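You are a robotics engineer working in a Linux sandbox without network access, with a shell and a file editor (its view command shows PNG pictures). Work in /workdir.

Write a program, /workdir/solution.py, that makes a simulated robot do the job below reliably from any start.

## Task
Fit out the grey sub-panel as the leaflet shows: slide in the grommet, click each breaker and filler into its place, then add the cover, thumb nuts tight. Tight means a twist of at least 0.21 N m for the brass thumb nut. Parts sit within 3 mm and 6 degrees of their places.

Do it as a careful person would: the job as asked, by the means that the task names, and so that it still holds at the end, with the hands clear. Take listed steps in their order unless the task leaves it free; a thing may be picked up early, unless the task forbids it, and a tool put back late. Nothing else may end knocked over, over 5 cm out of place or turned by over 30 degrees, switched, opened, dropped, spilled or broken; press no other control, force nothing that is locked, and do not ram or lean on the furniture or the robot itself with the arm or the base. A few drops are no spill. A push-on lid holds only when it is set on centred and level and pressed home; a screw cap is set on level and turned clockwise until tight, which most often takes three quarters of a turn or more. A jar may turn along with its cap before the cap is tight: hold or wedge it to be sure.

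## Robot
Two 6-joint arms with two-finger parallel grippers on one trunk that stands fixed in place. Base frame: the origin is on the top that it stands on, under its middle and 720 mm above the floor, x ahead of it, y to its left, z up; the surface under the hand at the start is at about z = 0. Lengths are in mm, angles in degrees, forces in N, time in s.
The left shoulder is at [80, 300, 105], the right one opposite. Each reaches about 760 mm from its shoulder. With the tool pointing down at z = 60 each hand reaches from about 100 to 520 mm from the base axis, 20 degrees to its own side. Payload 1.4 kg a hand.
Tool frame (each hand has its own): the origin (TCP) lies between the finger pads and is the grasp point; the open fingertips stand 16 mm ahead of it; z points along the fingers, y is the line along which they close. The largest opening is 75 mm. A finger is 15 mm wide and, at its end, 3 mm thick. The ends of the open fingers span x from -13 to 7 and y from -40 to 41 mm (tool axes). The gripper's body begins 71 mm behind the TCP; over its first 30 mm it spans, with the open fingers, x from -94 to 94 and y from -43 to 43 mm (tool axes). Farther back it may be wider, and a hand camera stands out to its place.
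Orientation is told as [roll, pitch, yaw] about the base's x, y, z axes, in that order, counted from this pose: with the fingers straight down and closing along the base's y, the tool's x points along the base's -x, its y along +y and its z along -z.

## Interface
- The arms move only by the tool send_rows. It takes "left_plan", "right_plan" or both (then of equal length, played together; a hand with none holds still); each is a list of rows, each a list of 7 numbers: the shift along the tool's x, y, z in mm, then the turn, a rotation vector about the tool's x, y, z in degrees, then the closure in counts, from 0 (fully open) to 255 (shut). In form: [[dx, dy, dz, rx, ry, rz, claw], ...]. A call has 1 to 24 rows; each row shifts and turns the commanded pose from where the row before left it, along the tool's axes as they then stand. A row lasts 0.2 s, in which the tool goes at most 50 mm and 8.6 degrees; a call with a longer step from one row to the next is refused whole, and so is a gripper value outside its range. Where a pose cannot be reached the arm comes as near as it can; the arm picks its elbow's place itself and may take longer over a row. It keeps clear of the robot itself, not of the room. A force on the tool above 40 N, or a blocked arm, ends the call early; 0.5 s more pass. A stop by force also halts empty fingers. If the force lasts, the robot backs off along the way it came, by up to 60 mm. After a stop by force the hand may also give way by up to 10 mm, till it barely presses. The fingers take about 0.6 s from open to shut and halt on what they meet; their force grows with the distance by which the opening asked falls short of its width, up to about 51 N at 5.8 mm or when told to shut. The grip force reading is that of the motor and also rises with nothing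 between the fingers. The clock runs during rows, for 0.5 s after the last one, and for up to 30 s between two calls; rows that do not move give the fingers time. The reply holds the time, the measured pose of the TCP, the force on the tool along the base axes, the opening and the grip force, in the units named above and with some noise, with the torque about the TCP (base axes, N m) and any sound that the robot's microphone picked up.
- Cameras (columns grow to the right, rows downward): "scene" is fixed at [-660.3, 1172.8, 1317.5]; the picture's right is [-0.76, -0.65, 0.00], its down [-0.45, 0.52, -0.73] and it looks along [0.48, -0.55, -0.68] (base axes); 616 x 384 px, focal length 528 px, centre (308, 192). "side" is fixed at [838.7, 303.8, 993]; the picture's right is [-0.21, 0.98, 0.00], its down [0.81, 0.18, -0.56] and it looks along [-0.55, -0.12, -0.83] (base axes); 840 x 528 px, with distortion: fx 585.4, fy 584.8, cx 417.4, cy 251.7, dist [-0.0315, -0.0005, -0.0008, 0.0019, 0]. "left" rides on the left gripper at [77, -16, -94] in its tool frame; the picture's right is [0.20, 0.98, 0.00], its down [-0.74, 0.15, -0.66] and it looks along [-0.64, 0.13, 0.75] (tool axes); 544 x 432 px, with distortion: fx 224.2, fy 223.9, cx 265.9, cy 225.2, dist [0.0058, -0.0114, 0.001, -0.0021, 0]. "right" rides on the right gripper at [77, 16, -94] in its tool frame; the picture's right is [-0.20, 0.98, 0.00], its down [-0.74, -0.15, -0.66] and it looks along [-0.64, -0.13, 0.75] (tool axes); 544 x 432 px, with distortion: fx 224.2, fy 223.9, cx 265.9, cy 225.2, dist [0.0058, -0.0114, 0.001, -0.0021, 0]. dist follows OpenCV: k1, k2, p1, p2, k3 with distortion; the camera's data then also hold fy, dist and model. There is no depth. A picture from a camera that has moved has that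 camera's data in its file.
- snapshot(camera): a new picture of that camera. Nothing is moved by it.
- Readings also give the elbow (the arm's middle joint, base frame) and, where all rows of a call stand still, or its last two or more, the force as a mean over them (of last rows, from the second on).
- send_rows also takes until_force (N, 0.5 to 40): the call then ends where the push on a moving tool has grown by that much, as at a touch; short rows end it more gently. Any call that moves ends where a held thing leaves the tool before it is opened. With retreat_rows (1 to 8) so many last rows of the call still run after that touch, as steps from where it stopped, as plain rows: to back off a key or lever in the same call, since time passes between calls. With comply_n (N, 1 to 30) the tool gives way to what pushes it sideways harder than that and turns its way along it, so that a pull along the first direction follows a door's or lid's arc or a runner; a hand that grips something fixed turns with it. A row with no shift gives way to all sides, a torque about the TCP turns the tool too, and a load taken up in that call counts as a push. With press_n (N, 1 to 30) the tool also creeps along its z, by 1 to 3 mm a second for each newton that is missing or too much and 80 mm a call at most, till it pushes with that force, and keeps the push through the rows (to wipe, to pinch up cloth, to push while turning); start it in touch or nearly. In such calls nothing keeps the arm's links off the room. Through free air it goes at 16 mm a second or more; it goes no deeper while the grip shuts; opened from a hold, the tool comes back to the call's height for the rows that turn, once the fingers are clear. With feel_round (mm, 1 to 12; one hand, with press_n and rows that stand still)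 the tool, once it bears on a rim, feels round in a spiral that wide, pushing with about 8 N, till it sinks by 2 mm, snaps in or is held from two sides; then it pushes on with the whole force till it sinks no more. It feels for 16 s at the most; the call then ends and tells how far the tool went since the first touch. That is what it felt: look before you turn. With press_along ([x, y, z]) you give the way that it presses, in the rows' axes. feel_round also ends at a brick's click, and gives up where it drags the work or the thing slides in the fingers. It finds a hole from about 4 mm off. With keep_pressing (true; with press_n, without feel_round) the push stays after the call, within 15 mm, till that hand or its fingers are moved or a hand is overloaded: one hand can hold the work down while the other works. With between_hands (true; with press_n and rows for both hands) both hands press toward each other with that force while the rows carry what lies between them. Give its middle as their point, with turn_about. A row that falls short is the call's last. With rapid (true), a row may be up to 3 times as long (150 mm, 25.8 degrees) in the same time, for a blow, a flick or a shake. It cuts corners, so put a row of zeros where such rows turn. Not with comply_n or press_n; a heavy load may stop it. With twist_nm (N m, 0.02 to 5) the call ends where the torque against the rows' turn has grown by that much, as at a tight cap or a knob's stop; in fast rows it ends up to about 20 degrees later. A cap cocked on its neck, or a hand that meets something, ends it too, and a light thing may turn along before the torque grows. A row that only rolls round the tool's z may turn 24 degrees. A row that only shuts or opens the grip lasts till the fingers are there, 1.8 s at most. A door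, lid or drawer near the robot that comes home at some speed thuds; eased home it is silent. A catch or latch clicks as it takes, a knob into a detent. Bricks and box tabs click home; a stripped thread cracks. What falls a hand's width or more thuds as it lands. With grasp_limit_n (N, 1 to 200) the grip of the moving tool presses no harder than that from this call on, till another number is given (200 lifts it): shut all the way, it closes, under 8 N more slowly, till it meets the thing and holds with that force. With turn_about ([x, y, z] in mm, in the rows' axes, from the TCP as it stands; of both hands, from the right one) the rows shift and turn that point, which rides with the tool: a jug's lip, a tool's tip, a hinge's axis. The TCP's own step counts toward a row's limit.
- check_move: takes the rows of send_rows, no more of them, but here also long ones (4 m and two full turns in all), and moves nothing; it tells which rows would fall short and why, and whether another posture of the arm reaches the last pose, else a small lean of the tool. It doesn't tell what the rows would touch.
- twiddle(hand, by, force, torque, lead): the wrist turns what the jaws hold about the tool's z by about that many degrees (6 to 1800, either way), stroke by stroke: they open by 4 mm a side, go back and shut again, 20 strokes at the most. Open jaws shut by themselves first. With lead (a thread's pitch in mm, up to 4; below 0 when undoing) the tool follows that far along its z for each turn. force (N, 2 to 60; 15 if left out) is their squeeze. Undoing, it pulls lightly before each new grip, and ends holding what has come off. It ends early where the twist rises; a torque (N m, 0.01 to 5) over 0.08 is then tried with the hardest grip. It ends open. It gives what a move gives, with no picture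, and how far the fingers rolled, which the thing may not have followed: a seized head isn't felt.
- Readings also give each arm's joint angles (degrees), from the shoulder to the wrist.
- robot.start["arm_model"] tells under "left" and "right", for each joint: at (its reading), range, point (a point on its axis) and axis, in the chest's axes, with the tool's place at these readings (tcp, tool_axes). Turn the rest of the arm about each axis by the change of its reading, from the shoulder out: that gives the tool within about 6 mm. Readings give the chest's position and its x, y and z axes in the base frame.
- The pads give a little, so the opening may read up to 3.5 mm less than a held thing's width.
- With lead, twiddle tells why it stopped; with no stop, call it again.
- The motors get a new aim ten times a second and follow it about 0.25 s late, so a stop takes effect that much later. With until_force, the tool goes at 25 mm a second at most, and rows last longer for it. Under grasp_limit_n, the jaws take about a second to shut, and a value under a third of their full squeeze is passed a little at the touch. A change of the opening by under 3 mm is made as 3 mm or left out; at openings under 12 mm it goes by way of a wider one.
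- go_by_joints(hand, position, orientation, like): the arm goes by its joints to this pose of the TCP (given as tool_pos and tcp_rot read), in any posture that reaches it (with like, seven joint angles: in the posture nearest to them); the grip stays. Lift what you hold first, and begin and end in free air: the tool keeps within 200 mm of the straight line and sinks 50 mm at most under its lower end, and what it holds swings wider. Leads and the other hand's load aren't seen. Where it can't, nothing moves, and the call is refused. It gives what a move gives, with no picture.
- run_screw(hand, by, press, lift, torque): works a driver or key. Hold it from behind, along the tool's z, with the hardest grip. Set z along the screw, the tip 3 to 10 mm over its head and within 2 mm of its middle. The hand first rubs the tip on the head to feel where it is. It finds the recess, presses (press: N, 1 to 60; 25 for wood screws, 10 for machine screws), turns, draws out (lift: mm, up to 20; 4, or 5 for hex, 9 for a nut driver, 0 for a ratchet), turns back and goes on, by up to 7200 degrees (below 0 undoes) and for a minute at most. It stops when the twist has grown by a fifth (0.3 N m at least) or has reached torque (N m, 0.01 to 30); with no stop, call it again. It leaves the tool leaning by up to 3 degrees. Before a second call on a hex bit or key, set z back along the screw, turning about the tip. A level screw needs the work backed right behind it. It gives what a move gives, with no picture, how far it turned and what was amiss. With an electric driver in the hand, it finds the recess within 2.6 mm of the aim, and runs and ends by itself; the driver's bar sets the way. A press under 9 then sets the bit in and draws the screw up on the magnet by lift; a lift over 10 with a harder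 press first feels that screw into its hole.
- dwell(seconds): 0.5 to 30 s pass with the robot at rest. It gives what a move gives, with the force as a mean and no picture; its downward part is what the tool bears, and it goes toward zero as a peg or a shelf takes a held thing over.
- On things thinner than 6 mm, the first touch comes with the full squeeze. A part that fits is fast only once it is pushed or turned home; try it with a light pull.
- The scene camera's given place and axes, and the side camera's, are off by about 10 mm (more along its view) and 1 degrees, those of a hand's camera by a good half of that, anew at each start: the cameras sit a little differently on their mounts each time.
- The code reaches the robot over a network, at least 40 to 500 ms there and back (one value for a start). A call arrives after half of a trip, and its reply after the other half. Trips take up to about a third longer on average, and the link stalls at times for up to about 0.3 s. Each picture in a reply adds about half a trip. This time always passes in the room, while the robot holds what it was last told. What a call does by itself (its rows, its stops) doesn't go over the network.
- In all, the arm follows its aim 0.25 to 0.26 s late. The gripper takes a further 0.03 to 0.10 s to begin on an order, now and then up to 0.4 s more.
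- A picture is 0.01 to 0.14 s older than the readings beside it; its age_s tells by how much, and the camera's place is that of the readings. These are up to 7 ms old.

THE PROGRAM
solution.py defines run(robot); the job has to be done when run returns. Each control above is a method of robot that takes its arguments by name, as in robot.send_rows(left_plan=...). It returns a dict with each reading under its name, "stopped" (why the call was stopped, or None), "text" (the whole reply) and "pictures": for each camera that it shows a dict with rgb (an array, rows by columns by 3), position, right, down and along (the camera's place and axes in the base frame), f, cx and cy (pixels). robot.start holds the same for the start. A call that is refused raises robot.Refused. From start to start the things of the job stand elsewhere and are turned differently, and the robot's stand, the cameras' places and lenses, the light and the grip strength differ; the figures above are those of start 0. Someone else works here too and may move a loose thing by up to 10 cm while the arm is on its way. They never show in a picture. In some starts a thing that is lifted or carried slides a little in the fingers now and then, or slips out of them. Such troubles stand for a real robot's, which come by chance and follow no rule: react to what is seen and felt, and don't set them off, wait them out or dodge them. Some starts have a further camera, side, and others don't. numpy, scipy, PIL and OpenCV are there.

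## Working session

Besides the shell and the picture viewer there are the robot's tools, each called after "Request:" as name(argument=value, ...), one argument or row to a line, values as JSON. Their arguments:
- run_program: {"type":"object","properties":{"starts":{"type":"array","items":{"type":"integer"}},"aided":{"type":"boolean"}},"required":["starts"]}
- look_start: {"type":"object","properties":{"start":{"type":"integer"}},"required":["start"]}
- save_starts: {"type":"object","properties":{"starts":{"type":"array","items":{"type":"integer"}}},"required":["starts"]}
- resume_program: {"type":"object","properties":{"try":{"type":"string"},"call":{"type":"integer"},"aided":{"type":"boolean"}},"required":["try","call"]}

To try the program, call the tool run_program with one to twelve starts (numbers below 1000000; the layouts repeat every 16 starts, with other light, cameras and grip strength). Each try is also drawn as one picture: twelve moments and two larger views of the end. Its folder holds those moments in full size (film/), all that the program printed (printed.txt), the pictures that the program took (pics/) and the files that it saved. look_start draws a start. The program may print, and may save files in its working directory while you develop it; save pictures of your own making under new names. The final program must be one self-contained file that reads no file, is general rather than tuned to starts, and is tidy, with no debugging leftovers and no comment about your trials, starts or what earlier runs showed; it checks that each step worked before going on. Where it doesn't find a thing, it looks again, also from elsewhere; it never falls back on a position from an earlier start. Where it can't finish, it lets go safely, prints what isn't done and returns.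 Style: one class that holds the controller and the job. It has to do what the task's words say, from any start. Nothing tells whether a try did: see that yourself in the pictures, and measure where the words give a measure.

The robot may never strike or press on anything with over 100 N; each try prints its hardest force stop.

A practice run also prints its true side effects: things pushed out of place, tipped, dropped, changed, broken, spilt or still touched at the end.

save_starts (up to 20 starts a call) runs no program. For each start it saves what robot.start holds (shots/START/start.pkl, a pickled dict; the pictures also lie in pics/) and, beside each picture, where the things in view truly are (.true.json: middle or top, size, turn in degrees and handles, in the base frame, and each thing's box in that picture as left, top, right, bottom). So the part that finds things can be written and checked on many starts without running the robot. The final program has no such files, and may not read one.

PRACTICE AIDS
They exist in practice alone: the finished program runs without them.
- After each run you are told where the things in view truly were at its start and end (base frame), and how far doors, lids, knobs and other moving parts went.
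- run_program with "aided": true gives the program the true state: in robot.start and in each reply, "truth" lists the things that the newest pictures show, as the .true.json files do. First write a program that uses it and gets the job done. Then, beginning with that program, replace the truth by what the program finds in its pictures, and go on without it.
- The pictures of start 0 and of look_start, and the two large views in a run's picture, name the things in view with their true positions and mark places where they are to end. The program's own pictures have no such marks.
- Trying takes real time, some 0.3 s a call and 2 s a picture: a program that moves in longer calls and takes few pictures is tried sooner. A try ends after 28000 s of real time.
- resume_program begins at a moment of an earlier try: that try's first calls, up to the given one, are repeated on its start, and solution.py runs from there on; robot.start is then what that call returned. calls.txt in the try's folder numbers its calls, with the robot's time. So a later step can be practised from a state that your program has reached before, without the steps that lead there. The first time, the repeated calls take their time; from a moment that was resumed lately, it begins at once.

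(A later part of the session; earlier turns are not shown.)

```bash
cd /workdir; cat src/c_stray.py src/h_survey.py
```

```text
# A thing that has fallen may lie anyhow, on anything. It is sought in many pictures at once.
SIDES = Rotation.random(400, random_state=0).as_matrix()[:, Z]
BEARINGS = 8
GROMMET_RINGS = np.concatenate([shift(x, 0, 18.5) @ turn(X, np.arange(0, 360, 360 / radius)) @ shift(z=radius)
                                for x in (-7, 7) for radius in (6, 11)])


def skin(form):
    """Points on a shape's faces and edges, from its middle, and what share of them each stands for as seen from each side."""
    faces = []
    for frame, half, material in zip(form.frames, form.half, form.material):
        for axis, sign in itertools.product((X, Y, Z), (-1, 1)):
            counts = np.where(np.arange(3) == axis, 1, np.ceil(9 * half / form.radius))
            spots = np.transpose(grid(*((2 * np.arange(count) + 1) / count - 1 for count in counts))) + sign * np.eye(3)[axis]
            outward = sign * frame[:3, axis] * 4 * half.prod() / half[axis] / len(spots)
            faces += [(*point, *outward, material) for point in carry(frame, spots * half)]
    faces, edges = np.array(faces), form.edges[::len(form.edges) // 150 * 2 + 1]
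    if form is SHAPES["grommet"]:
        edges = np.r_[edges, np.c_[GROMMET_RINGS[:, :3, 3], GROMMET_RINGS[:, :3, Y]]]
    points = np.r_[faces[:, :3], edges[:, :3]]
    shows = np.array([cast(points + 500 * side, np.tile(-side, (len(points), 1)), form)[0] > 499.5 for side in SIDES])
    areas = (SIDES @ faces[:, 3:6].T).clip(0) * shows[:, :len(faces)]
    lengths = norm(np.cross(SIDES[:, None], edges[:, 3:])) * shows[:, len(faces):]
    outside = areas.any(0)
    return Record(faces=np.float32(faces[outside, :3] - form.middle), materials=faces[outside, 6].astype(int),
                  edges=np.float32(edges - np.pad(form.middle, (0, 3))),
                  areas=areas[:, outside] / areas.sum(1).mean(), lengths=lengths / lengths.sum(1).mean())


def bearing_of(normals):
    return np.round(np.arctan2(normals[..., Y], normals[..., X]) / np.pi * BEARINGS).astype(int) % BEARINGS


def fresh_edges(view, things, plain):
    """For each bearing, where the plain part of the picture has an edge that no thing accounts for; blurred and sharp."""
    colour = cv2.GaussianBlur(view.colour, (0, 0), 0.8)
    slopes = np.array(np.gradient(colour, axis=(1, 0))) / (colour[..., :1] + 0.15)
    angles = np.arange(BEARINGS) * np.pi / BEARINGS
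    across = norm(np.tensordot(np.c_[np.cos(angles), np.sin(angles)].astype(np.float32), slopes, 1))
    edges = np.tanh((across - 2 * np.roll(across, BEARINGS // 2, 0)).clip(0) / 0.03) * plain
    for thing in things:
        _, pixels, normals = edge_pixels(view, seen_edges(view, thing, thing.pose, things), thing.pose)
        for pixel, normal, bearing in zip(pixels, normals, bearing_of(normals)):
            ends = (pixel + np.outer((-3, 3), normal[::-1] * (1, -1))).round().astype(int).tolist()
            for near in (-1, 0, 1):
                cv2.line(edges[(bearing + near) % BEARINGS], *map(tuple, ends), 0, 4)
    return [np.array([cv2.GaussianBlur(layer, (0, 0), blur) - cv2.GaussianBlur(layer, (0, 0), 4 * blur + 4) for layer in edges])
            * (1 + blur / 2) for blur in (3, 1)]


def find_clues(views, things, background):
    """For each view, maps of what speaks for a further thing: fresh edges, and for each material how much better its
    colours suit a pixel than those that the scenery there is seen to have. The leaflet's print tells nothing."""
    height, width = views[0].clear.shape
    pixels = np.transpose(grid(np.arange(1, width, 3.0), np.arange(1, height, 3.0)))
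    patches = [chart(view, pixels, things + view.others + background) for view in views]
    usual = np.repeat(CLOUD_MATERIALS.T[:, None] * 10, 2, 1)
    for patch in patches:
        np.add.at(usual, (patch.material, np.int8(patch.level > 0.5)), patch.clouds)
    usual /= usual.sum(-1, keepdims=True)
    for view, patch in zip(views, patches):
        plain = ~np.isin(patch.material, (NUMBER["other"], NUMBER["paper"]))
        depth = np.minimum(patch.depth, view.camera[Z, 3] / np.maximum(-patch.rays[:, Z], 0.01))
        expected = (patch.clouds * usual[patch.material, np.int8(patch.level > 0.5)]).sum(1, keepdims=True)
        fair = 1 / CLOUD_MATERIALS.sum(0)
        gain = np.log((patch.likeness * fair + 0.02) / (np.minimum(expected, fair) + 0.02)) * plain[:, None]
        maps = np.zeros((height // 3 + 1, width // 3 + 1, 2 + len(MATERIALS)), np.float32)
        maps[tuple((patch.pixels // 3).astype(int).T[::-1])] = np.c_[depth, plain, gain]
        plain = cv2.erode(np.kron(maps[..., 1], np.ones((3, 3), np.float32))[:height, :width], np.ones((5, 5)))
        yield Record(view=view, depth=maps[..., 0], gain=maps[..., 2:], edges=fresh_edges(view, things, plain))


def spot_in(clue, local):
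    """The rows and columns at which points, told in the camera's frame, would show, and whether nothing hides them."""
    height, width = clue.view.clear.shape
    pixels = project(clue.view.lens, local) + 0.5
    column, row = pixels[..., X].clip(0, width - 1).astype(int), pixels[..., Y].clip(0, height - 1).astype(int)
    return row, column, (local[..., Z] > 40) & (local[..., Z] < clue.depth[row // 3, column // 3] + 3)


def weigh(clues, surface, poses, sharp):
    """For each pose, summed over the views: the gain in colour, the share of the edges met, and the share that shows."""
    totals = np.zeros((3, len(poses)))
    for clue in clues:
        local = np.float32(inverse(clue.view.camera) @ poses)
        side = (np.einsum("nij,ni->nj", local[:, :3, :3], local[:, :3, 3]) @ SIDES.T).argmin(1)
        row, column, shows = spot_in(clue, carry(local, surface.faces))
        areas = shows * surface.areas[side]
        colour = clue.gain[row // 3, column // 3, surface.materials]
        points, along = carry(local, surface.edges[:, :3]), surface.edges[:, 3:] @ np.swapaxes(local[:, :3, :3], 1, 2)
        along = along[..., :2] * points[..., Z:] - points[..., :2] * along[..., Z:]
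        row, column, shows = spot_in(clue, points)
        met = clue.edges[sharp][bearing_of(along[..., ::-1] * (-1, 1)), row, column]
        totals += (colour * areas).sum(1), (met * shows * surface.lengths[side]).sum(1), areas.sum(1)
    return totals


def stray_trials(clues, surface, material, near, reach, random):
    """Random poses near a point, each with a bit of the material where the views agree on its colour."""
    cells = np.transpose(grid(*(near[:2, None] + np.arange(-reach, reach, 6.0)), np.arange(5, 110, 6.0)))
    votes = np.zeros(len(cells))
    for clue in clues:
        row, column, shows = spot_in(clue, carry(inverse(clue.view.camera), cells))
        votes += clue.gain[row // 3, column // 3, material] * shows
    odds = votes.clip(1e-3) ** 3
    poses = shift(*random.choice(cells, 16000, p=odds / odds.sum()).T)
    poses[:, :3, :3] = Rotation.random(len(poses), random_state=random).as_matrix()
    return poses @ shift(*-random.choice(surface.faces[surface.materials == material], len(poses)).T)


def stray_pose(clues, kind, near, reach, things, random):
    """The pose in which a thing, lying among the others near a point, best explains the clues; and their weights there."""
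    form, surface = SHAPES[kind], skin(SHAPES[kind])
    scale = np.repeat((form.radius**0.5 / 6, 15 / form.radius**0.5), 3)
    trials = stray_trials(clues, surface, NUMBER.get(kind, form.material[0]), near, reach, random)[:, None]
    for keep, step in ((200, 5), (100, 4), (60, 3), (40, 3), (30, 2), (20, 2), (12, 1.5), (8, 1), (4, 1), (2, 0.7), (1, 0.4), (1, 0)):
        parts = np.array_split(trials.reshape(-1, 4, 4), 1 + trials.size // 8000)
        scores = np.concatenate([(1, 2, 0) @ weigh(clues, surface, part, step < 1.5) for part in parts]).reshape(len(trials), -1)
        best = np.argsort(-scores.max(1))[:4 * keep]
        poses, scores = trials[best, scores[best].argmax(1)], scores[best].max(1)
        points = carry(poses @ shift(*-form.middle), form.hull)
        gap = np.minimum(room_around(points, 0, things), points[..., Z]).min(1)
        best = np.argsort((np.abs(gap) - 3 - 2 * step).clip(0) - scores)[:keep]
        twists = random.normal(size=(min(2400 // keep, 200), 6)) * scale * step
        trials = np.array([nudge(pose, np.r_[[np.zeros(6)], twists]) for pose in poses[best]])
    colour, edges, showing = weigh(clues, surface, trials[0, :1], True)[:, 0]
    return Record(pose=trials[0, 0] @ shift(*-form.middle), colour=colour, edges=edges, showing=showing, gap=gap[best[0]])

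    # Finding the things.

    def glance(self, arm):
        return self.view_of(arm, self.robot.snapshot(camera=arm.name)["pictures"][arm.name])

    def look(self, arm):
        """Take a picture and bring all that shows in it up to date."""
        view = self.glance(arm)
        view.panel_found = arm.panel_looks >= 2 and self.track(view, self.panel)
        if not view.panel_found and view.panel_found is not None and not arm.load:
            view.panel_found = self.seek_panel(view)
        arm.panel_looks += bool(view.panel_found)
        if arm.panel_looks >= 3:
            self.review(view)
        return view

    def review(self, view):
        """Measure the known things, drop those that are gone, and enter new ones."""
        for thing in sorted(self.things, key=lambda thing: norm(thing.pose[:3, 3] - view.camera[:3, 3])):
            if thing is not self.panel and self.track(view, thing) is False:
                if thing.sightings > 1:
                    self.doubt(thing)
                else:
                    thing.misses += 1
                if thing.misses > min(thing.sightings, 3) or self.colours_of(view, thing, thing.pose)[0] < 0.4:
                    self.forget(thing)
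        if self.missing():
            self.discover(view)

    def lookouts(self, arm):
        """Clear postures from which the camera looks at the table."""
        postures = self.random.uniform((-120, -25, -62, -32, -40, -104), (120, 60, 40, -11, 40, 104), (9000, 6))
        height = self.links(arm, postures)[:, 6, Z, 3]
        postures = postures[(height > 125) & (height < 230)]
        return postures[self.clearance(arm, postures, OPEN_WIDTH, self.obstacles(arm) + self.clutter()) > self.berth(arm) + 3]

    def in_sight(self, arm, joints, points, farthest, steepest):
        """Which of the points the camera has in view at each of the readings, near enough and from high enough."""
        cameras = self.links(arm, joints)[:, 6] @ self.mount(arm)
        local = carry(inverse(cameras), points)
        clear = cv2.erode(hand_mask(arm.lens, arm.side, OPEN_WIDTH, self.mount(arm)), np.ones((25, 25)))
        shows = (sample(clear, project(arm.lens, local)) > 0.5) & (local[..., Z] > 50)
        return shows & (norm(local) < farthest) & (cameras[:, None, Z, 3] - points[:, Z] > steepest * norm(local))

    def visit(self, arm, posture):
        """Look from a posture, if there is a way to it."""
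        try:
            self.travel(arm, posture, OPEN_WIDTH, blind=True)
        except RuntimeError:
            return None
        return self.look(arm)

    def find_panel(self):
        """Search the strip ahead of the robot with both cameras."""
        for arm in self.arms:
            self.look(arm)
        x, y = grid(np.arange(200, 401, 50.0), np.arange(-500, 501, 50.0))
        cells, wanted = np.c_[x, y, 0 * x + 15], np.ones(len(x))
        for arm in [arm for arm in self.arms for _ in range(3)] * 4:
            if self.panel:
                return
            postures = self.lookouts(arm)
            postures = postures[np.abs(postures[:, 0] + 25 * arm.side) < 45]
            seen = self.in_sight(arm, postures, cells, 430, 0.55)
            best = (seen @ wanted / (1 + np.abs(postures - arm.joints).max(1) / 100)).argmax()
            wanted[seen[best]] *= 0.3
            self.visit(arm, postures[best])
        if not self.panel:
            raise RuntimeError("the panel is not found")

    def calibrate(self, arm):
        """Learn an arm's errors by looking at the panel from very different postures."""
        self.engage(arm)
        x, y = grid(np.linspace(-100, 100, 5), np.linspace(-120, 120, 5))
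        visited = [arm.joints]
        while arm.panel_looks < 7 and len(visited) < 16:
            postures = self.lookouts(arm)
            share = self.in_sight(arm, postures, carry(self.panel.pose, np.c_[x, y, 0 * x + 20]), 470, 0.5).mean(1)
            postures = postures[share >= (0.7 if arm.panel_looks > 2 else 0.85) * share.max()]
            visited.append(postures[norm((postures[:, None] - visited) * (2, 2, 2, 3, 2, 0.7)).min(1).argmax()])
            self.visit(arm, visited[-1])
        if arm.panel_looks < 3:
            raise RuntimeError(f"the {arm.name} camera does not find the panel")

    def look_from_best(self, worth):
        """Look from the posture, of either arm, that is worth the most for the way to it; the arm, that posture and the view."""
        choices = []
        for arm in self.arms:
            postures = self.lookouts(arm)
            moves = np.abs(postures - arm.joints).max(1)
            merits = worth(arm, postures) * (moves > 15) / (200 + moves + 100 * (arm is not self.working))
            choices.append((merits.max(), arm, postures[merits.argmax()]))
        _, arm, posture = max(choices, key=lambda choice: choice[0])
        self.engage(arm)
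        return arm, posture, self.visit(arm, posture)

    def seek(self, kinds, near, looks):
        """Look round, first near a point, until none of these kinds is missing; the views taken."""
        x, y = grid(np.arange(-20, 601, 40.0), np.arange(-600, 661, 40.0) + self.panel.pose[Y, 3])
        cells = np.c_[x, y, 0 * x + 15]
        wanted = np.ones(len(cells)) if near is None else 0.01 + np.exp(-(norm(cells[:, :2] - near[:2]) / 130) ** 2)
        views = []
        for _ in range(looks):
            missing = set(kinds) & set(self.missing())
            if not missing:
                break
            unsure = [thing for thing in self.things if thing.kind in missing and (thing.misses or thing.sightings < 2)]
            spots = np.concatenate([cells] + [carry(thing.pose, thing.shape.landmarks) for thing in unsure])
            weights = np.r_[wanted, np.full(len(spots) - len(cells), wanted.sum() / 100)]
            arm, posture, view = self.look_from_best(lambda arm, postures: self.in_sight(arm, postures, spots, SIGHT, 0.55) @ weights)
            seen = self.in_sight(arm, posture[None], cells, SIGHT, 0.55)[0]
            wanted[seen] *= 0.7
            if view:
                eye = view.camera[:3, 3]
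                wanted[seen] *= np.where(cast(eye, cells[seen] - eye, gather(self.scenery(view)))[0] > 1, 0.3, 1)
                views.append(view)
        return views

    def inspect(self, point):
        """Views of what is at a point, from near by and from different sides."""
        views, eyes, around = [], [point], point + np.transpose(grid(*[(-25, 25)] * 3))

        def worth(arm, postures):
            cameras = (self.links(arm, postures)[:, 6] @ self.mount(arm))[:, :3, 3]
            apart = norm(cameras[:, None] - eyes).min(1).clip(None, 130)
            return self.in_sight(arm, postures, around, SIGHT, 0.7).mean(1) ** 4 * apart / norm(cameras - point) ** 2

        for _ in range(5):
            arm, posture, view = self.look_from_best(worth)
            eyes.append((self.links(arm, posture)[6] @ self.mount(arm))[:3, 3])
            views += [view] * bool(view)
        return views

    def seek_stray(self, kind, near, views):
        """Enter a lost thing that lies askew, or on another, if the views and some closer ones show it."""
        sure = [thing for thing in self.things if thing.sightings > 1 and not thing.misses]
        clues = list(find_clues(views, sure, self.surroundings()))
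        found = stray_pose(clues, kind, near, 300, sure, self.random)
        near = carry(found.pose, SHAPES[kind].middle[None])[0]
        views = self.inspect(near) if found.showing > 1 else []
        if kind not in self.missing() or not views:
            return
        found = stray_pose(list(find_clues(views, sure, self.surroundings())), kind, near, SHAPES[kind].radius + 30, sure, self.random)
        if found.edges > max(1, 0.27 * found.showing) and found.showing > 1.5 and abs(found.gap) < 6:
            outline = carry(found.pose, SHAPES[kind].footprint)
            self.things = [thing for thing in self.things if thing.sightings > 1 and not thing.misses
                           or thing.kind != kind and room_around(outline, 0, [thing]).min() > 0]
            thing = self.add(self.working, kind, found.pose, (1, 1, 2))
            thing.sightings, thing.stray = 2, True

    def search(self, needed):
        """Find what has got lost, near where it was; the kind that is needed now, anywhere."""
        for kind, point in self.losses[::-1]:
            views = self.seek([kind], point, 8)
            if views and kind in self.missing():
                self.seek_stray(kind, point, views)
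        self.seek([needed], None, 25)
        self.losses = [(kind, point) for kind, point in self.losses if kind in self.missing()]
```

```bash
cd /workdir; cat src/j_job.py src/i_handle.py src/z_run.py
```

```text
    # The job.

    def goals(self, place):
        """The two poses in which a part fits its place."""
        return self.panel.pose @ place.pose @ turn(Z, np.array([0, 180]))

    def goal(self, place, thing):
        """The pose in its place that is nearest to the thing's."""
        poses = self.goals(place)
        if thing.kind == "nut":
            return nudge(poses[0], (0, 0, 0, 0, 0, twist_between(poses[0], thing.pose)[5]))
        return max(poses, key=lambda pose: pose[:3, X] @ thing.pose[:3, X])

    def height(self, arm, place):
        """How far the load is above its place."""
        return (arm.load.pose - self.goal(place, arm.load))[Z, 3]

    def rub(self, arm):
        """Rub the load round on its place, lightly; the soft arm makes little of the circle that it is sent."""
        circle = 6 * turn(Z, np.arange(0, 361, 30))[:, :3, X]
        steps = np.diff(circle, axis=0, prepend=0, append=0)
        self.press(arm, 3, len(steps), np.pad(steps, ((0, 0), (0, 3))))

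    def push_home(self, arm, place):
        """Press the load into its place, and ease off. True if it is home: a breaker by its click, the rest by their height."""
        if place.kind in POLES:
            for force, count in ((12, 5), (30, 8), (30, 14)):
                if not self.clicked:
                    upright = twist_between(arm.load.pose, self.goal(place, arm.load)) * (0, 0, 0, 1, 1, 0)
                    self.press(arm, force, count, upright / count)
            for _ in range(2):
                if not self.clicked and self.height(arm, place) < place.entered:
                    self.glide(arm, shift(z=-8) @ self.tool(arm), 0.1, until_force=8)
        elif place.kind != "nut" and self.height(arm, place) < place.entered:
            self.press(arm, 10, 5)
            for _ in range(3):
                if self.height(arm, place) > 2:
                    self.relax(arm)
                    self.press(arm, 10, 5)
        low = self.height(arm, place) < place.home
        self.press(arm, 2, 5)
        return self.clicked if place.kind in POLES else low

    def enter(self, arm, place, goal):
        """Bring the load over its place and let it down, each time at the likeliest spot not yet tried, till it is home."""
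        aside = shift(*self.panel.pose[:3, Y] * place.aside)
        self.bring(arm, aside @ goal, place.lift)
        self.clicked = False
        spots = np.transpose(grid(np.arange(-4, 4.1, 0.5), np.arange(-4, 4.1, 0.5)))
        odds, drift = np.exp(-norm(spots @ self.tool(arm)[:2, :2] / (2.5, 1.7)) ** 2), np.zeros(2)
        for _ in range(5 if place.kind in POLES else 12):
            self.check_room(arm, self.goal(place, arm.load))
            self.glide(arm, aside @ shift(z=place.level + 4) @ self.tool_for(arm, self.goal(place, arm.load)), until_force=15)
            self.measure_load(self.look(arm))
            aim, goal = spots[odds.argmax()] - drift, self.goal(place, arm.load)
            self.settle(arm, shift(*aim, place.level) @ self.tool_for(arm, goal), 1.0, 6)
            self.press(arm, 4, 3 + int(place.level / 3.5))
            landed = twist_between(goal, arm.load.pose)[:2]
            if self.height(arm, place) > place.entered:
                self.rub(arm)
            if self.push_home(arm, place):
                return
            odds *= 1 - 0.9 * np.exp(-(norm(spots - landed) / (1.3 if place.kind in POLES else 1)) ** 2)
            drift = (drift + np.clip(landed - aim, -1.5, 1.5)) / 2
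            self.glide(arm, shift(z=place.level + 8 - self.height(arm, place)) @ self.tool(arm), until_force=25)
            self.measure_load(self.glance(arm))
        raise RuntimeError(f"the {place.kind} does not go in")

    def stroke(self, arm, place, height):
        """Readings that turn the hand clockwise on a nut at this height, as far as the wrist allows."""
        tools = self.goals(place)[0] @ shift(z=height) @ turn(Z, np.arange(0, 360, 7.5)) @ GRASPS["nut"][0].tool
        joints = self.joints_for(arm, tools)
        joints = joints[self.slack(arm, joints) > 3]
        joints = joints[np.argsort(-joints[:, 5])]
        joints = joints[self.clearance(arm, joints, 42, self.obstacles(arm)) > 1]
        return max(np.split(joints, np.flatnonzero(np.diff(joints[:, 5]) < -12) + 1), key=len)

    def tighten(self, arm, friction):
        """Turn on in small steps for as long as the nut resists. True once it is tight."""
        most = 0
        for step in range(30):
            if self.slack(arm, arm.joints) < 3 or step > 8 and most < 0.1:
                break
            twist = self.send(arm, [(0, 0, 0, 0, 0, 3), np.zeros(6), np.zeros(6)])[arm.name + "_moment"][Z] - friction
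            if min(twist, most + 0.12) > TIGHT:
                return True
            most = max(most, twist)
        return False

    def screw_down(self, arm, place):
        """Run the nut that the hand holds down its stud, stroke by stroke, and tighten it."""
        height, arm.load, turned, frictions = self.height(arm, place), None, 0, [0.05]
        while turned < 2 * THREAD_TURN:
            way = self.stroke(arm, place, max(height - THREAD_PITCH * turned / 360, 0.5))
            if turned:
                self.set_fingers(arm, 42)
                self.follow(arm, list(way[way[:, 5] > arm.joints[5] + 2][::-1]), 1)
                self.settle(arm, self.links(arm, way[0])[6], 1.5, 2)
                self.set_fingers(arm, 0)
            if not 22 < arm.width < 30:
                raise RuntimeError("the nut is not on its stud")
            start, options = arm.joints[5], {"press_n": 3} if turned < 360 else {}
            reply = self.follow(arm, list(way[way[:, 5] < start - 2]), 1, twist_nm=0.2, **options)
            turned += max(start - arm.joints[5], 30)
            if not reply["stopped"]:
                frictions.append(reply[arm.name + "_moment"][Z])
            elif self.tighten(arm, max(np.median(frictions), 0)):
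                return turned
        raise RuntimeError("the nut does not get tight")

    def fit_in(self, move, place):
        """Put the load into its place; from then on it is a part of the panel."""
        arm, thing = move.arm, move.arm.load
        self.enter(arm, place, move.pose)
        pose = self.goal(place, thing)
        if place.kind == "nut":
            self.screw_down(arm, place)
        self.let_go(arm, move.hold.width + 10)
        self.check_place(arm, thing, pose)
        self.panel.shape = shape(self.panel.shape.boxes + placed(inverse(self.panel.pose) @ pose, thing.shape.boxes))
        self.done += 1

    def check_place(self, arm, thing, pose):
        """Raise unless a picture, or a second one from higher up, shows the thing in its place."""
        for again in (False, True):
            if again:
                self.glide(arm, shift(z=30) @ self.tool(arm))
            view = self.look(arm) if again else self.glance(arm)
            fit = self.fit(view, thing, pose, pose, np.diag(np.square([3, 3, 4, 3, 3, 3])))
            if fit and fit.share > 0.42 and self.colours_of(view, thing, pose)[0] > 0.6:
                miss = twist_between(pose, fit.pose)
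                if norm(miss[:3]) < 3.5 and norm(miss[3:]) < 6:
                    return
        self.doubt(thing)
        raise RuntimeError(f"the {thing.kind} is not in its place")

    def make_room(self, place, things):
        """No part can be brought to the place as things stand: move one of them, or what crowds it or the place."""
        holds, goals = [hold for hold in GRASPS[place.kind] if hold.fits], self.goals(place)
        costs = [self.station_costs(arm, things[0], goal, holds, place.lift, place.level) for arm in self.arms for goal in goals]
        centres = [thing.pose[:3, 3] for thing in things] if np.isfinite(costs).any() else [goals[0, :3, 3]]
        loose = [(norm(centres - thing.pose[:3, 3]).min() - thing.shape.radius, thing) for thing in self.things if thing.kind in GRASPS]
        for distance, thing in sorted(loose, key=lambda pair: pair[0] * self.random.uniform(0.7, 1.3)):
            if distance < 130:
                move = not any(thing is other for other in things) and self.plan(thing, None, spare=True)
                if move:
                    self.take(move)
                    return self.set_down(move)
                move = self.plan_shove(thing)
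                if move:
                    return self.shove(move)
        raise RuntimeError(f"no way is found to bring a {place.kind} to its place")

    def astray(self):
        """The things that have fallen askew or into the panel."""
        return [thing for thing in self.things if thing.kind in GRASPS and thing.sightings > 1 and not thing.misses and (
            thing.stray or (np.abs(carry(inverse(self.panel.pose) @ thing.pose, thing.shape.middle[None])[0, :2]) < (108, 125)).all())]

    def advance(self, place):
        """One move toward filling a place. What has gone astray is seen to first."""
        self.search(place.kind)
        astray = self.astray()[:1]
        things = astray or [thing for thing in self.things if thing.kind == place.kind and thing.sightings and not thing.misses]
        if not things:
            raise RuntimeError(f"no {place.kind} is found")
        tries = [(place, False), (place, True)] * (things[0].kind == place.kind) + [(None, True)] * len(astray)
        for aim, spare in tries:
            moves = [move for thing in things if len(thing.failures) < 4 and (move := self.plan(thing, aim, spare))]
            if moves:
                move = min(moves, key=lambda move: move.cost)
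                self.take(move)
                return self.fit_in(move, place) if move.last else self.set_down(move)
        return self.make_room(place, things)

    def tidy_hand(self, arm):
        """After a trouble, get a hand into free air and its load onto the table."""
        self.relax(arm)
        self.withdraw(arm, blind=True)
        if arm.load:
            self.measure_load(self.glance(arm))
            self.set_down(self.plan_set_down(arm))

    def fill(self, place):
        """Work on a place till it is filled, getting over the troubles on the way."""
        done, trouble = self.done, None
        for _ in range(16):
            try:
                if trouble:
                    self.tidy_hand(self.working)
                trouble = None
                self.advance(place)
            except self.troubles as error:
                trouble = error
            if self.done > done:
                return
        raise trouble or RuntimeError(f"the {place.kind} does not get to its place")

    def work(self):
        self.find_panel()
        for arm in self.arms:
            self.calibrate(arm)
        self.seek(INVENTORY, None, 40)
        for place in PLACES:
            self.fill(place)
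        for arm in self.arms:
            self.park(arm)

    # Taking and leaving things.

    def check_load(self, arm):
        """Raise if what the hand held is gone."""
        if arm.load and arm.width < arm.load.width - 7:
            thing, arm.load = arm.load, None
            self.doubt(thing)
            raise RuntimeError(f"the {thing.kind} has slipped out of the fingers")

    def measure_load(self, view):
        """Measure how the held thing lies in the fingers. It is trusted to lie as it did unless it has clearly slid."""
        arm, thing = view.arm, view.arm.load
        tool = self.tool(arm)
        lever = np.eye(6)
        lever[:3, 3:] = np.radians(np.cross(np.eye(3), thing.grip[:3, 3])).T
        lever = np.kron(np.eye(2), tool[:3, :3]) @ lever
        firm, loose = (lever @ np.diag(np.square((slide, 0.4, slide, 0.4, swing, 0.4))) @ lever.T
                       for slide, swing in ((0.15, 0.1), (5, 8)))
        fit, edges = self.fit(view, thing, thing.pose, thing.pose, firm, 3), seen_edges(view, thing, thing.pose, [])
        if not fit:
            return False
        for start in (thing.pose, rough_align(view, edges, thing.pose, loose, (5, 3.5, 2.5, 2), self.random)):
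            slid = self.fit(view, thing, start, thing.pose, loose)
            if slid and slid.share > fit.share + 0.12:
                fit = slid
        if fit.share > 0.45:
            thing.pose, thing.grip = fit.pose, inverse(tool) @ fit.pose
        return fit.share > 0.45

    def take(self, move):
        """Grip a thing, after a last look at it, and lift it."""
        arm, thing, hold = move.arm, move.thing, move.hold
        thing.failures.append(move.choice)
        self.engage(arm)
        self.travel(arm, self.eased(arm, thing.pose @ hold.tool @ shift(z=-BACK_OFF))[0], hold.opening)
        self.look(arm)
        if thing.misses or not any(other is thing for other in self.things):
            raise RuntimeError(f"the {thing.kind} is not where it was")
        self.glide(arm, thing.pose @ hold.tool @ shift(z=-BACK_OFF + 8))
        if self.glide(arm, thing.pose @ hold.tool @ shift(z=-3), until_force=20)["stopped"]:
            self.doubt(thing)
            raise RuntimeError(f"the fingers have met something at the {thing.kind}")
        self.track(self.glance(arm), thing)
        if self.settle(arm, thing.pose @ hold.tool, 1.2, 4) > 5:
            raise RuntimeError(f"the fingers do not get to the {thing.kind}")
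        self.set_fingers(arm, 0)
        if not -5 < arm.width - hold.width < 2.5:
            self.doubt(thing)
            self.set_fingers(arm, hold.opening)
            raise RuntimeError(f"the fingers do not hold the {thing.kind} as they should")
        thing.width, thing.grip = arm.width, centred(inverse(self.tool(arm)) @ thing.pose, inverse(hold.tool))
        self.forget(thing)
        arm.load = thing
        self.glide(arm, shift(z=LIFT) @ self.tool(arm))

    def tool_for(self, arm, pose):
        """The tool's pose that brings its load to this one."""
        return pose @ inverse(arm.load.grip)

    def bring(self, arm, pose, lift):
        """Carry the load to a place above a pose, and look how it lies in the fingers there."""
        above = self.eased(arm, shift(z=lift) @ self.tool_for(arm, pose))[0]
        if np.isnan(above).any():
            raise RuntimeError(f"the {arm.name} arm cannot reach")
        self.travel(arm, above)
        self.measure_load(self.look(arm))

    def check_room(self, arm, pose):
        """Raise if the load has slid so that the hand can't leave it at this pose."""
        joints = self.joints_for(arm, self.tool_for(arm, pose)[None])
        if self.slack(arm, joints)[0] < -1 or self.clearance(arm, joints, arm.width + 6, self.obstacles(None))[0] < -2:
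            raise RuntimeError(f"the {arm.load.kind} lies badly in the fingers")

    def press(self, arm, force, count, steps=0):
        """Push straight down for some rows, which shift and turn by the steps along the base's axes."""
        self.move_by(arm, np.zeros((count, 6)) + steps, press_n=force, press_along=[*map(float, -self.tool(arm)[Z, :3])])

    def let_go(self, arm, opening):
        """Open the fingers and draw them back."""
        self.relax(arm)
        arm.load = None
        self.set_fingers(arm, opening)
        self.glide(arm, self.tool(arm) @ shift(z=-BACK_OFF))

    def set_down(self, move):
        """Leave the load on the table, and find it there again."""
        arm, kind = move.arm, move.arm.load.kind
        self.bring(arm, move.pose, LIFT)
        self.check_room(arm, shift(z=3) @ move.pose)
        if self.glide(arm, shift(z=8) @ self.tool_for(arm, move.pose), until_force=15)["stopped"]:
            self.look(arm)
            raise RuntimeError(f"the {kind} has met something on its way down")
        self.settle(arm, shift(z=4) @ self.tool_for(arm, move.pose), 2, 2)
        self.press(arm, 3, 4)
        x, y, _, _, _, yaw = twist_between(move.pose, arm.load.pose)
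        thing = self.add(arm, kind, nudge(move.pose, (x, y, 0, 0, 0, yaw)), (3, 3, 3))
        thing.sightings, thing.votes = 2, arm.load.votes
        self.let_go(arm, move.hold.opening)
        self.look(arm)

    def shove(self, move):
        """Push a thing along the table with the shut fingertips."""
        arm, thing, before = move.arm, move.thing, move.thing.pose[:3, 3]
        thing.failures = []
        self.engage(arm)
        self.travel(arm, self.joints_for(arm, move.start @ shift(z=-BACK_OFF)), 0)
        self.look(arm)
        if thing.misses:
            raise RuntimeError(f"the {thing.kind} is not where it was")
        correction = shift(*thing.pose[:3, 3] - before)
        self.glide(arm, correction @ move.start @ shift(z=-BACK_OFF + 8))
        if not self.glide(arm, correction @ move.start @ shift(z=-3), until_force=15)["stopped"]:
            self.settle(arm, correction @ move.start, 2, 2)
            self.glide(arm, correction @ move.end, until_force=15)
            thing.pose = shift(*(self.tool(arm) - move.end)[:2, 3]) @ move.pose
        self.doubt(thing)
        self.glide(arm, self.tool(arm) @ shift(z=-BACK_OFF))

    def give_up(self, trouble):
        """Tell what is left to do, leave what is held on the table and get the hands clear."""
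        print(f"Stopped: {trouble}. Not done:", ", ".join([place.kind for place in PLACES[self.done:]] + ["parking the arms"]))
        for arm in sorted(self.arms, key=lambda arm: arm is not self.working):
            for step in (self.tidy_hand, self.tidy_hand, self.park):
                try:
                    step(arm)
                except self.troubles as error:
                    print(f"The {arm.name} hand is not clear: {error}.")


def run(robot):
    fitter = PanelFitter(robot)
    try:
        fitter.work()
    except fitter.troubles as trouble:
        fitter.give_up(trouble)
```

```bash
cd /workdir; cat src/b_shapes.py
```

```text
# The hands, told for the right one; the left one is its mirror image in y.
OPEN_WIDTH = 75.0
FINGER_OUTLINES = {
    -1: ((5.9, -23.1, -70.9), (5.6, -23.4, -47.7), (5.6, -8.1, -10.8), (5.5, -5.5, 4.3), (5.7, -3.1, 16.3),
         (5.8, 0.3, 14.5), (-7.2, -0.4, 15.3), (-53.5, -2.3, -38.8)),
    1: ((-63.4, 2.6, -47.6), (-9.3, -1.0, 10.6), (4.8, -0.6, 16.5), (6.0, 1.9, 15.9), (5.7, 4.7, 1.3),
        (6.2, 6.6, -11.5), (5.8, 24.4, -53.5), (6.6, 23.7, -61.5), (-17.5, 16.7, -66.0)),
}


def claw_for(width):
    return int(round(np.clip(255 * (1 - width / OPEN_WIDTH), 0, 255)))


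def camera_pose(picture):
    pose = shift(*picture["position"])
    pose[:3, :3] = Rotation.from_matrix(np.transpose([picture[axis] for axis in ("right", "down", "along")])).as_matrix()
    return pose


def arm_spheres(side):
    """Rows of link, x, y, z, radius and finger (-1, 1, or 0 for none) that cover an arm with its hand shut."""
    rows = [(1, 0, 0, z, 48, 0) for z in (165, 215, 264)]
    rows += [(2, x, 0, 60, 48, 0) for x in (50, 115, 180, 245)] + [(3, x, 0, -74, 51, 0) for x in (0, 64)]
    rows += [(6, -44, 0, -125, 42, 0)]
    rows += [(6, x, y, -84, 13, 0) for x in (-83, -57, -31, -5) for y in (-32, -11, 11, 32)]
    rows += [(6, x, y - 16 * side, z, 14, 0) for x, z in ((88, -91), (96, -104), (70, -110)) for y in (-11, 11)]
    rows += [(6, 30, -8 * side, -115, 16, 0)] + [(6, -88, y, -61, 12.3, 0) for y in (-46, -23, 0, 23, 46)]
    for z in (14.5, 9, 3, -4, -11, -22, -35, -48, -62):
        radius = np.interp(z, (-48, -11, 4, 16), (11.5, 4, 2.7, 1.5))
        edge = np.interp(z, (-48, 16), (-62, -6))
        for sign in (-1, 1):
            rows += [(6, x, sign * radius, z, radius, sign) for x in np.linspace(edge + radius, 6 - radius, 3)]
            rows += [(6, x, 0, z, 0, sign) for x in (edge, 6) if z > -40]
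    return np.array(rows)


# Colours come in clouds: brightness against the table's (as a logarithm), redness, greenness, and their spreads.
CLOUDS = {
    "wood": [(0.2, 0.17, 0.01, 0.11, 0.05, 0.014), (0.05, 0.28, 0.01, 0.14, 0.06, 0.014), (-0.15, 0.35, 0.01, 0.18, 0.06, 0.015),
             (-0.5, 0.32, 0.01, 0.3, 0.055, 0.017)],
    "dark": [(-0.42, -0.03, -0.01, 0.3, 0.05, 0.014), (-0.15, 0.03, 0.005, 0.2, 0.05, 0.015), (-1.45, 0.13, -0.01, 0.35, 0.11, 0.02)],
    "sheen": [(0.22, 0.03, 0.005, 0.14, 0.035, 0.012)],
    "shade": [(-0.25, 0.06, 0.003, 0.22, 0.03, 0.01)],
    "light": [(0.46, -0.06, 0, 0.17, 0.06, 0.014)],
    "glare": [(0.55, 0.07, 0.015, 0.15, 0.04, 0.014)],
    "yellow": [(0.42, 0.2, 0.04, 0.15, 0.07, 0.018), (0.25, 0.43, 0.1, 0.24, 0.1, 0.03), (-0.3, 0.85, 0.19, 0.5, 0.13, 0.06)],
    "red": [(0.08, 0.4, -0.2, 0.25, 0.13, 0.05), (-0.5, 1.0, -0.46, 0.45, 0.25, 0.13)],
    "green": [(0.1, -0.15, 0.28, 0.25, 0.07, 0.1), (-0.6, -0.2, 0.58, 0.5, 0.16, 0.18)],
    "blue": [(0.2, -0.48, -0.06, 0.23, 0.13, 0.02), (-0.5, -0.75, -0.09, 0.45, 0.22, 0.03)],
}

# The things are made of boxes. Each material has its clouds and its usual colour on a top and on a side.
MATERIALS = {
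    "wood": ("wood", (0.52, 0.40, 0.28)),
    "steel": ("light glare sheen shade dark", (0.56, 0.57, 0.58), (0.38, 0.41, 0.43)),
    "floor": ("light glare sheen shade dark", (0.36, 0.39, 0.41)),
    "base": ("dark shade sheen", (0.20, 0.20, 0.21), (0.08, 0.08, 0.08)),
    "copper": ("wood dark shade glare yellow red", (0.90, 0.60, 0.42), (0.22, 0.12, 0.08)),
    "stud": ("light glare sheen shade dark", (0.75, 0.75, 0.75), (0.50, 0.52, 0.53)),
    "body": ("dark shade sheen", (0.17, 0.17, 0.18)),
    "blue": ("blue", (0.20, 0.36, 0.70)),
    "yellow": ("yellow glare", (0.77, 0.57, 0.14)),
    "red": ("red", (0.68, 0.13, 0.12)),
    "green": ("green", (0.18, 0.48, 0.23)),
    "white": ("light glare sheen shade", (0.74, 0.73, 0.70)),
    "plate": ("light glare sheen shade", (0.60, 0.61, 0.62)),
    "paper": ("light glare sheen shade dark yellow red green blue", (0.74, 0.73, 0.70)),
    "rubber": ("dark shade sheen", (0.12, 0.12, 0.13)),
    "brass": ("yellow glare light", (0.62, 0.43, 0.10)),
    "other": (" ".join(CLOUDS), (0, 0, 0)),
}
NUMBER = {name: number for number, name in enumerate(MATERIALS)}


def shape(boxes):
    """Boxes (material, x range, y range, z range[, pose]) as arrays, with points along their edges."""
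    boxes = [(*box, np.eye(4))[:5] for box in boxes]
    spans = np.array([box[1:4] for box in boxes], float)
    frames = np.array([box[4] for box in boxes]) @ shift(*spans.mean(-1).T)
    half = np.ptp(spans, axis=-1) / 2
    corners = carry(frames, half[:, None] * list(itertools.product((-1, 1), repeat=3))).reshape(-1, 3)
    middle = (corners.min(0) + corners.max(0)) / 2
    radius = norm(corners - middle).max()
    edges = [np.zeros((0, 6))]
    for box, frame, size in zip(boxes, frames, half):
        for axis in np.flatnonzero(size > 1.9) if box[0] != "other" else ():
            count = max(1, int(2 * size[axis] / np.clip(radius / 25, 2.5, 8)))
            spots = np.roll(np.transpose(grid((2 * np.arange(count) + 1) / count - 1, (-1, 1), (-1, 1))), axis, 1)
            edges.append(np.c_[carry(frame, spots * size), np.tile(frame[:3, axis], (len(spots), 1))])
    edges = np.vstack(edges)
    spans = zip(corners.min(0), corners.max(0))
    lattice = np.transpose(grid(*(np.linspace(low, high, min(int((high - low) / 22) + 2, 12)) for low, high in spans)))
    return Record(boxes=boxes, frames=frames, half=half, material=np.array([NUMBER[box[0]] for box in boxes]), edges=edges,
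                  corners=corners, middle=middle, radius=radius, footprint=lattice,
                  landmarks=corners[:8][np.argsort(corners[:8, Z])[:4]],
                  hull=np.r_[corners[::len(corners) // 50 + 1], edges[::len(edges) // 60 + 1, :3]])


def placed(pose, boxes):
    return [(*box[:4], pose @ box[4]) for box in boxes]


def about(half, centre=0.0):
    return centre - half, centre + half


def disc(material, radius, height, sides):
    chord = about(radius * np.tan(np.pi / sides))
    return [(material, about(radius), chord, height, turn(Z, 360 * i / sides)) for i in range(sides // 2)]


WALL_BESIDE_PANEL = 690.0
SIGHT = 350.0
BACK_OFF = 45.0
LIFT = 35.0
PITCH = 25.4
ROW_X = 45.0
SEAT_Z = 14.0
RIM_Z = 55.6
STUD_Y = 103.0
STUD_TOP = 76.6
THREAD_PITCH = 1.0
THREAD_TURN = 2160.0
TIGHT = 0.36
NOTCH = (-106.5, 0.0, 25.6)


def panel_boxes():
    """The panel's x points away from its notch."""
    boxes = [("floor", about(105), about(122), (0, 3)), ("steel", (105, 108), about(125), (0, RIM_Z)),
             ("steel", (-108, -105), about(18), (0, NOTCH[Z])), ("base", about(81.6), about(81.6), (3, SEAT_Z)),
             ("copper", about(8), about(78), (SEAT_Z, 15.8))]
    for s in (-1, 1):
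        boxes += [("steel", about(105), about(1.5, s * 123.5), (0, RIM_Z)),
                  ("steel", (-108, -105), (s * 18, s * 125), (0, RIM_Z)),
                  ("steel", about(11.7), (s * 125, s * 146.8), (0, 2.5)),
                  ("stud", about(5.1), about(5.1, s * STUD_Y), (3, 54.7)),
                  ("stud", about(2.3), about(2.3, s * STUD_Y), (54.7, STUD_TOP))]
        boxes += [("base", about(1.8, s * x), about(78), (SEAT_Z, 20.2)) for x in (13.2, 76.8)]
        boxes += [("base", about(81.6), (s * 78, s * 81.6), (SEAT_Z, 20.2))]
        boxes += [("copper", about(12, s * ROW_X), about(1.22, (i - 2.5) * PITCH), (SEAT_Z, 21.5)) for i in range(6)]
    return boxes


def breaker_boxes(colour, poles):
    """A breaker stands on its z = 0, with its length along x."""
    half = poles * PITCH / 2 - 0.4
    boxes = [("body", about(29), about(half), (0, 40)), (colour, about(18), about(half), (40, 54))]
    return boxes + ([("rubber", about(3.25), about(half - 6.2), (54, 61))] if colour != "white" else [])


def cover_boxes():
    """The cover's axes are the panel's when it is on."""
    sheet = (0, 2.5)
    boxes = [("plate", about(25), about(78), sheet), ("rubber", about(6.25), about(30), (sheet[1], 26))]
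    for s in (-1, 1):
        boxes += [("plate", (s * 65, s * 108), about(125), sheet), ("plate", about(65), (s * 78, s * 125), sheet)]
    return boxes


POLES = {"green": 2, "red": 2, "blue": 1, "yellow": 1, "white": 1}
SHAPES = {
    **{colour: shape(breaker_boxes(colour, poles)) for colour, poles in POLES.items()},
    "panel": shape(panel_boxes()),
    "cover": shape(cover_boxes()),
    "grommet": shape([("rubber", about(2.2), about(17.8), (3.5, 33.5))]
                     + [("rubber", (s * 2.2, s * 7), about(21.4), (0, 33.5)) for s in (-1, 1)]),
    "nut": shape(disc("brass", 13.4, (6.5, 18), 16) + disc("brass", 6.5, (0, 6.5), 6)),
    "leaflet": shape([("paper", (0, 3), about(210), (0, 301), shift(z=3) @ turn(Y, 30))]),
}


# The ways in which each kind can rest, and whether they are usual.
UPRIGHT, ON_SIDE, ON_END, UPSIDE_DOWN = np.eye(4), turn(X, 90), turn(Y, 90), turn(X, 180)
TUMBLES = {**{colour: [(UPRIGHT, 1), (ON_SIDE, 1), (ON_END, 0)] for colour in POLES},
           "white": [(UPRIGHT, 1), (ON_SIDE, 1), (ON_END, 0), (UPSIDE_DOWN, 0)], "grommet": [(UPRIGHT, 1)],
           "nut": [(UPRIGHT, 1), (ON_SIDE, 0), (UPSIDE_DOWN, 0)], "cover": [(UPRIGHT, 1)], "leaflet": [(UPRIGHT, 1)]}


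def resting(kind, tumble):
    """The pose in which a thing, so tumbled, rests on the table over the origin."""
    corners = carry(tumble, SHAPES[kind].corners)
    low, high = corners.min(0), corners.max(0)
    return shift(*-(low + high)[:2] / 2, -low[Z]) @ tumble


def askew(kind, poses):
    """For each pose: 0 in a usual way of resting, 1 in an unusual one, else 2."""
    return np.min([np.where(norm(poses[:, Z, :3] - tumble[Z, :3]) < 0.01, 1 - usual, 2) for tumble, usual in TUMBLES[kind]], 0)


def grasps(frame, width, yaws, tilts, fitting_tilt=-1, aside=0, depth=6):
    """Grasps from above whose fingertips reach so deep past the frame's origin; at yaw 0 they close along its y."""
    return [Record(tool=frame @ turn(Z, yaw) @ DOWN @ shift(aside) @ turn(Y, tilt) @ shift(z=depth - 16), width=width,
                   opening=min(width + 22, OPEN_WIDTH), tilt=abs(tilt), fits=abs(tilt) <= fitting_tilt, cost=aside / 4)
            for yaw in yaws for tilt in sorted({*tilts, *np.negative(tilts)})]


def breaker_grasps(colour, poles):
    height = SHAPES[colour].corners[:, Z].max()
    return (grasps(shift(z=26), 58, (90, 270), (0, 8, 16, 30, 60, 75, 90, 105, 120, 135), 16)
            + grasps(shift(z=30), 58, (90, 270), (37, 42, 45, 48, 53))
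            + grasps(shift(z=31), 58, (90, 270), (0, 8, 16), 16, aside=12.3 * poles - 8.3)
            + grasps(shift(z=26), poles * PITCH - 0.8, (0, 180), (0, 20, 45, 70, 90, 110))
            + grasps(shift(z=height / 2) @ turn(X, 90), height, (0, 180), (0, 20, 40, 140, 160, 180)))


GRASPS = {
    **{colour: breaker_grasps(colour, poles) for colour, poles in POLES.items()},
    "grommet": grasps(shift(z=21), 14, (90, 270), (0, 10, 20, 32, 44), 10)
    + grasps(shift(z=24), 14, (90, 270), (20, 35), 35) + grasps(shift(z=19), 43, (0, 180), (0, 20, 45))
    + grasps(shift(z=24), 43, (0, 180), (41, 43, 45), depth=0) + grasps(shift(z=17), 43, (0, 180), (60, 75, 90, 105, 120), depth=1),
    "cover": grasps(shift(z=14.5), 12.5, (90, 270), (0, 10, 20, 30, 40), 40),
    "nut": grasps(shift(z=11), 28, range(0, 360, 30), (0,), 0) + grasps(shift(z=13), 28, range(0, 360, 30), (20, 35, 45))
    + grasps(shift(z=9), 28, range(0, 360, 30), (135,)),
}


def spare_grasps(thing, random):
    """Random grasps from above by any two opposite faces, for a thing that lies in a tight spot or askew."""
    form, holds = thing.shape, []
    solid = np.concatenate([carry(frame, np.transpose(grid(*(np.linspace(-size, size, int(size / 1.5) + 2) for size in half))))
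                            for frame, half in zip(form.frames, form.half)])
    origins = random.choice(solid[norm(solid - form.middle) < 45], 9000)
    closings = random.choice(np.array([np.eye(4), turn(Z, 90), turn(X, 90)]), len(origins))
    tools = random.choice(form.frames, len(origins)) @ closings @ turn(Y, random.uniform(0, 360, len(origins)))
    tools[:, :3, 3] = origins
    tools = tools @ turn(Z, random.choice((0, 180), len(origins))) @ shift(z=-10)
    for tool in tools[(thing.pose @ tools)[:, Z, Z] < -0.65][:1000]:
        points = carry(inverse(tool), solid)
        x, y, z = points.T
        between = (z < 15) & (x < 5) & (x > np.interp(z, (-48, 16), (-62, -6)))
        low, high = y[between].min(initial=0), y[between].max(initial=0)
        pads = [points[between & (z > -8) & (np.abs(y - face) < 0.5), ::2] for face in (low, high)]
        if 6 < high - low < 66 and min(map(len, pads)) > 5 and z[(np.abs(x) < 94) & (np.abs(y) < 62)].min() > -45:
            patch = (np.minimum(pads[0].max(0), pads[1].max(0)) - np.maximum(pads[0].min(0), pads[1].min(0))).min()
            margin = min(random.choice((9, 14, 22)), OPEN_WIDTH - high + low)
            holds += [Record(tool=tool @ shift(y=(low + high) / 2), width=high - low, opening=high - low + margin, tilt=0,
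                             fits=False, cost=30 / max(patch, 1) + 20 / margin)] * int(patch > 4)
    return holds


def row_of_places(x, colours):
    """The places of a row, from the panel's left; each is entered a little aside from the one before."""
    ends = np.cumsum([POLES[colour] for colour in colours])
    return [Record(kind=colour, pose=shift(x, (3 - end + POLES[colour] / 2) * PITCH, SEAT_Z),
                   lift=72, level=11, entered=5.2, home=2, aside=-5 * (end > POLES[colour])) for colour, end in zip(colours, ends)]


# What the leaflet shows, in its order. A part comes in from the height lift, is aimed at the height level
# is in below the height entered, and home below the height home.
PLACES = [Record(kind="grommet", pose=shift(*NOTCH) @ shift(z=-3.5), lift=50, level=37, entered=24, home=6, aside=0),
          *row_of_places(ROW_X, ("green", "yellow", "blue", "yellow", "white")),
          *row_of_places(-ROW_X, ("blue", "white", "yellow", "blue", "red")),
          Record(kind="cover", pose=shift(z=RIM_Z), lift=45, level=25, entered=5, home=3, aside=0),
          *(Record(kind="nut", pose=shift(0, y, RIM_Z + 2.5), lift=40, level=22, entered=11, home=11, aside=0)
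            for y in (STUD_Y, -STUD_Y))]
INVENTORY = [place.kind for place in PLACES] + ["leaflet"]


def gaps(points, frames, half):
    """The distance from each point to the nearest of the boxes; below zero inside one."""
    back, parts = inverse(frames).transpose(1, 0, 2)[:3], []
    for part in np.array_split(points, 1 + len(points) * len(half) // BATCH):
        beyond = np.abs(back[..., :3] @ part.T + back[..., 3:]) - half.T[..., None]
        parts.append((np.sqrt((beyond.clip(0) ** 2).sum(0)) + beyond.max(0).clip(None, 0)).min(0))
    return np.concatenate(parts)


def centred(grip, nominal):
    """A thing's pose in the tool's frame once the fingers have shut on it: they centre and square it."""
    _, _, _, _, tilt, _ = twist_between(nominal, grip)
    pivot = carry(grip @ inverse(nominal), np.zeros((1, 3)))[0]
    return shift(pivot[X], 0, pivot[Z]) @ turn(Y, tilt) @ nominal


def room_around(points, radii, things):
    """How far each of the spheres is from the nearest of the things, up to 40 mm."""
    room, radii = np.full(points.shape[:-1], 40.0), np.broadcast_to(radii, points.shape[:-1])
    low, high = points - (radii + 40)[..., None], points + (radii + 40)[..., None]
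    for thing in things:
        corners = carry(thing.pose, thing.shape.corners)
        near = np.ones(room.shape, bool)
        for axis in (Z, Y, X):
            near &= (low[..., axis] < corners[:, axis].max()) & (high[..., axis] > corners[:, axis].min())
        if near.any():
            distances = gaps(points[near], thing.pose @ thing.shape.frames, thing.shape.half) - radii[near]
            room[near] = np.minimum(room[near], distances)
    return room


def cheapest_chain(costs, is_goal, step_cost=6):
    """The cheapest way from pose 0 to a goal in up to four moves, as (grasp, pose) pairs, with its cost.

    costs[pose, grasp] is paid at both ends of a move."""
    values, choices = np.where(is_goal, 0, np.inf), []
    for _ in range(4):
        arrivals = costs + values[:, None]
        departures = costs + arrivals.min(0) + step_cost
        choices.append((departures.argmin(1), arrivals.argmin(0)))
        values = np.where(is_goal, 0, departures.min(1))
    steps, pose = [], 0
    for grasp_at, pose_by in reversed(choices):
        if not is_goal[pose]:
            steps.append((grasp_at[pose], pose_by[grasp_at[pose]]))
            pose = steps[-1][1]
    return values[0], steps


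def gather(things):
    """The boxes of several things, in the base frame."""
    return Record(frames=np.concatenate([thing.pose @ thing.shape.frames for thing in things]),
                  half=np.concatenate([thing.shape.half for thing in things]),
                  material=np.concatenate([thing.shape.material for thing in things]))


def cast(eyes, rays, boxes):
    """For each ray, from one eye or its own: how far along it the first box lies, its material and how level the face is."""
    if len(rays) * len(boxes.half) > 2 * BATCH:
        parts = np.array_split(np.arange(len(rays)), len(rays) * len(boxes.half) // BATCH + 1)
        results = [cast(eyes[part] if eyes.ndim > 1 else eyes, rays[part], boxes) for part in parts]
        return [np.concatenate(result) for result in zip(*results)]
    back = inverse(boxes.frames).transpose(1, 0, 2)[:3].astype(np.float32)
    start = back[..., :3] @ np.float32(eyes).reshape(-1, 3).T + back[..., 3:]
    slope = 1 / (back[..., :3] @ np.float32(rays).T + 1e-12)
    middle, spread = -start * slope, np.float32(boxes.half.T[..., None]) * np.abs(slope)
    entries = middle - spread
    entry = entries.max(0)
    entry[(entry > (middle + spread).min(0)) | (entry < 0)] = np.inf
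    box, ray = entry.argmin(0), np.arange(len(rays))
    hit = np.isfinite(entry[box, ray])
    level = np.where(hit, boxes.frames[box, Z, entries[:, box, ray].argmax(0)] ** 2, 1)
    return entry[box, ray], np.where(hit, boxes.material[box], NUMBER["wood"]), level
```

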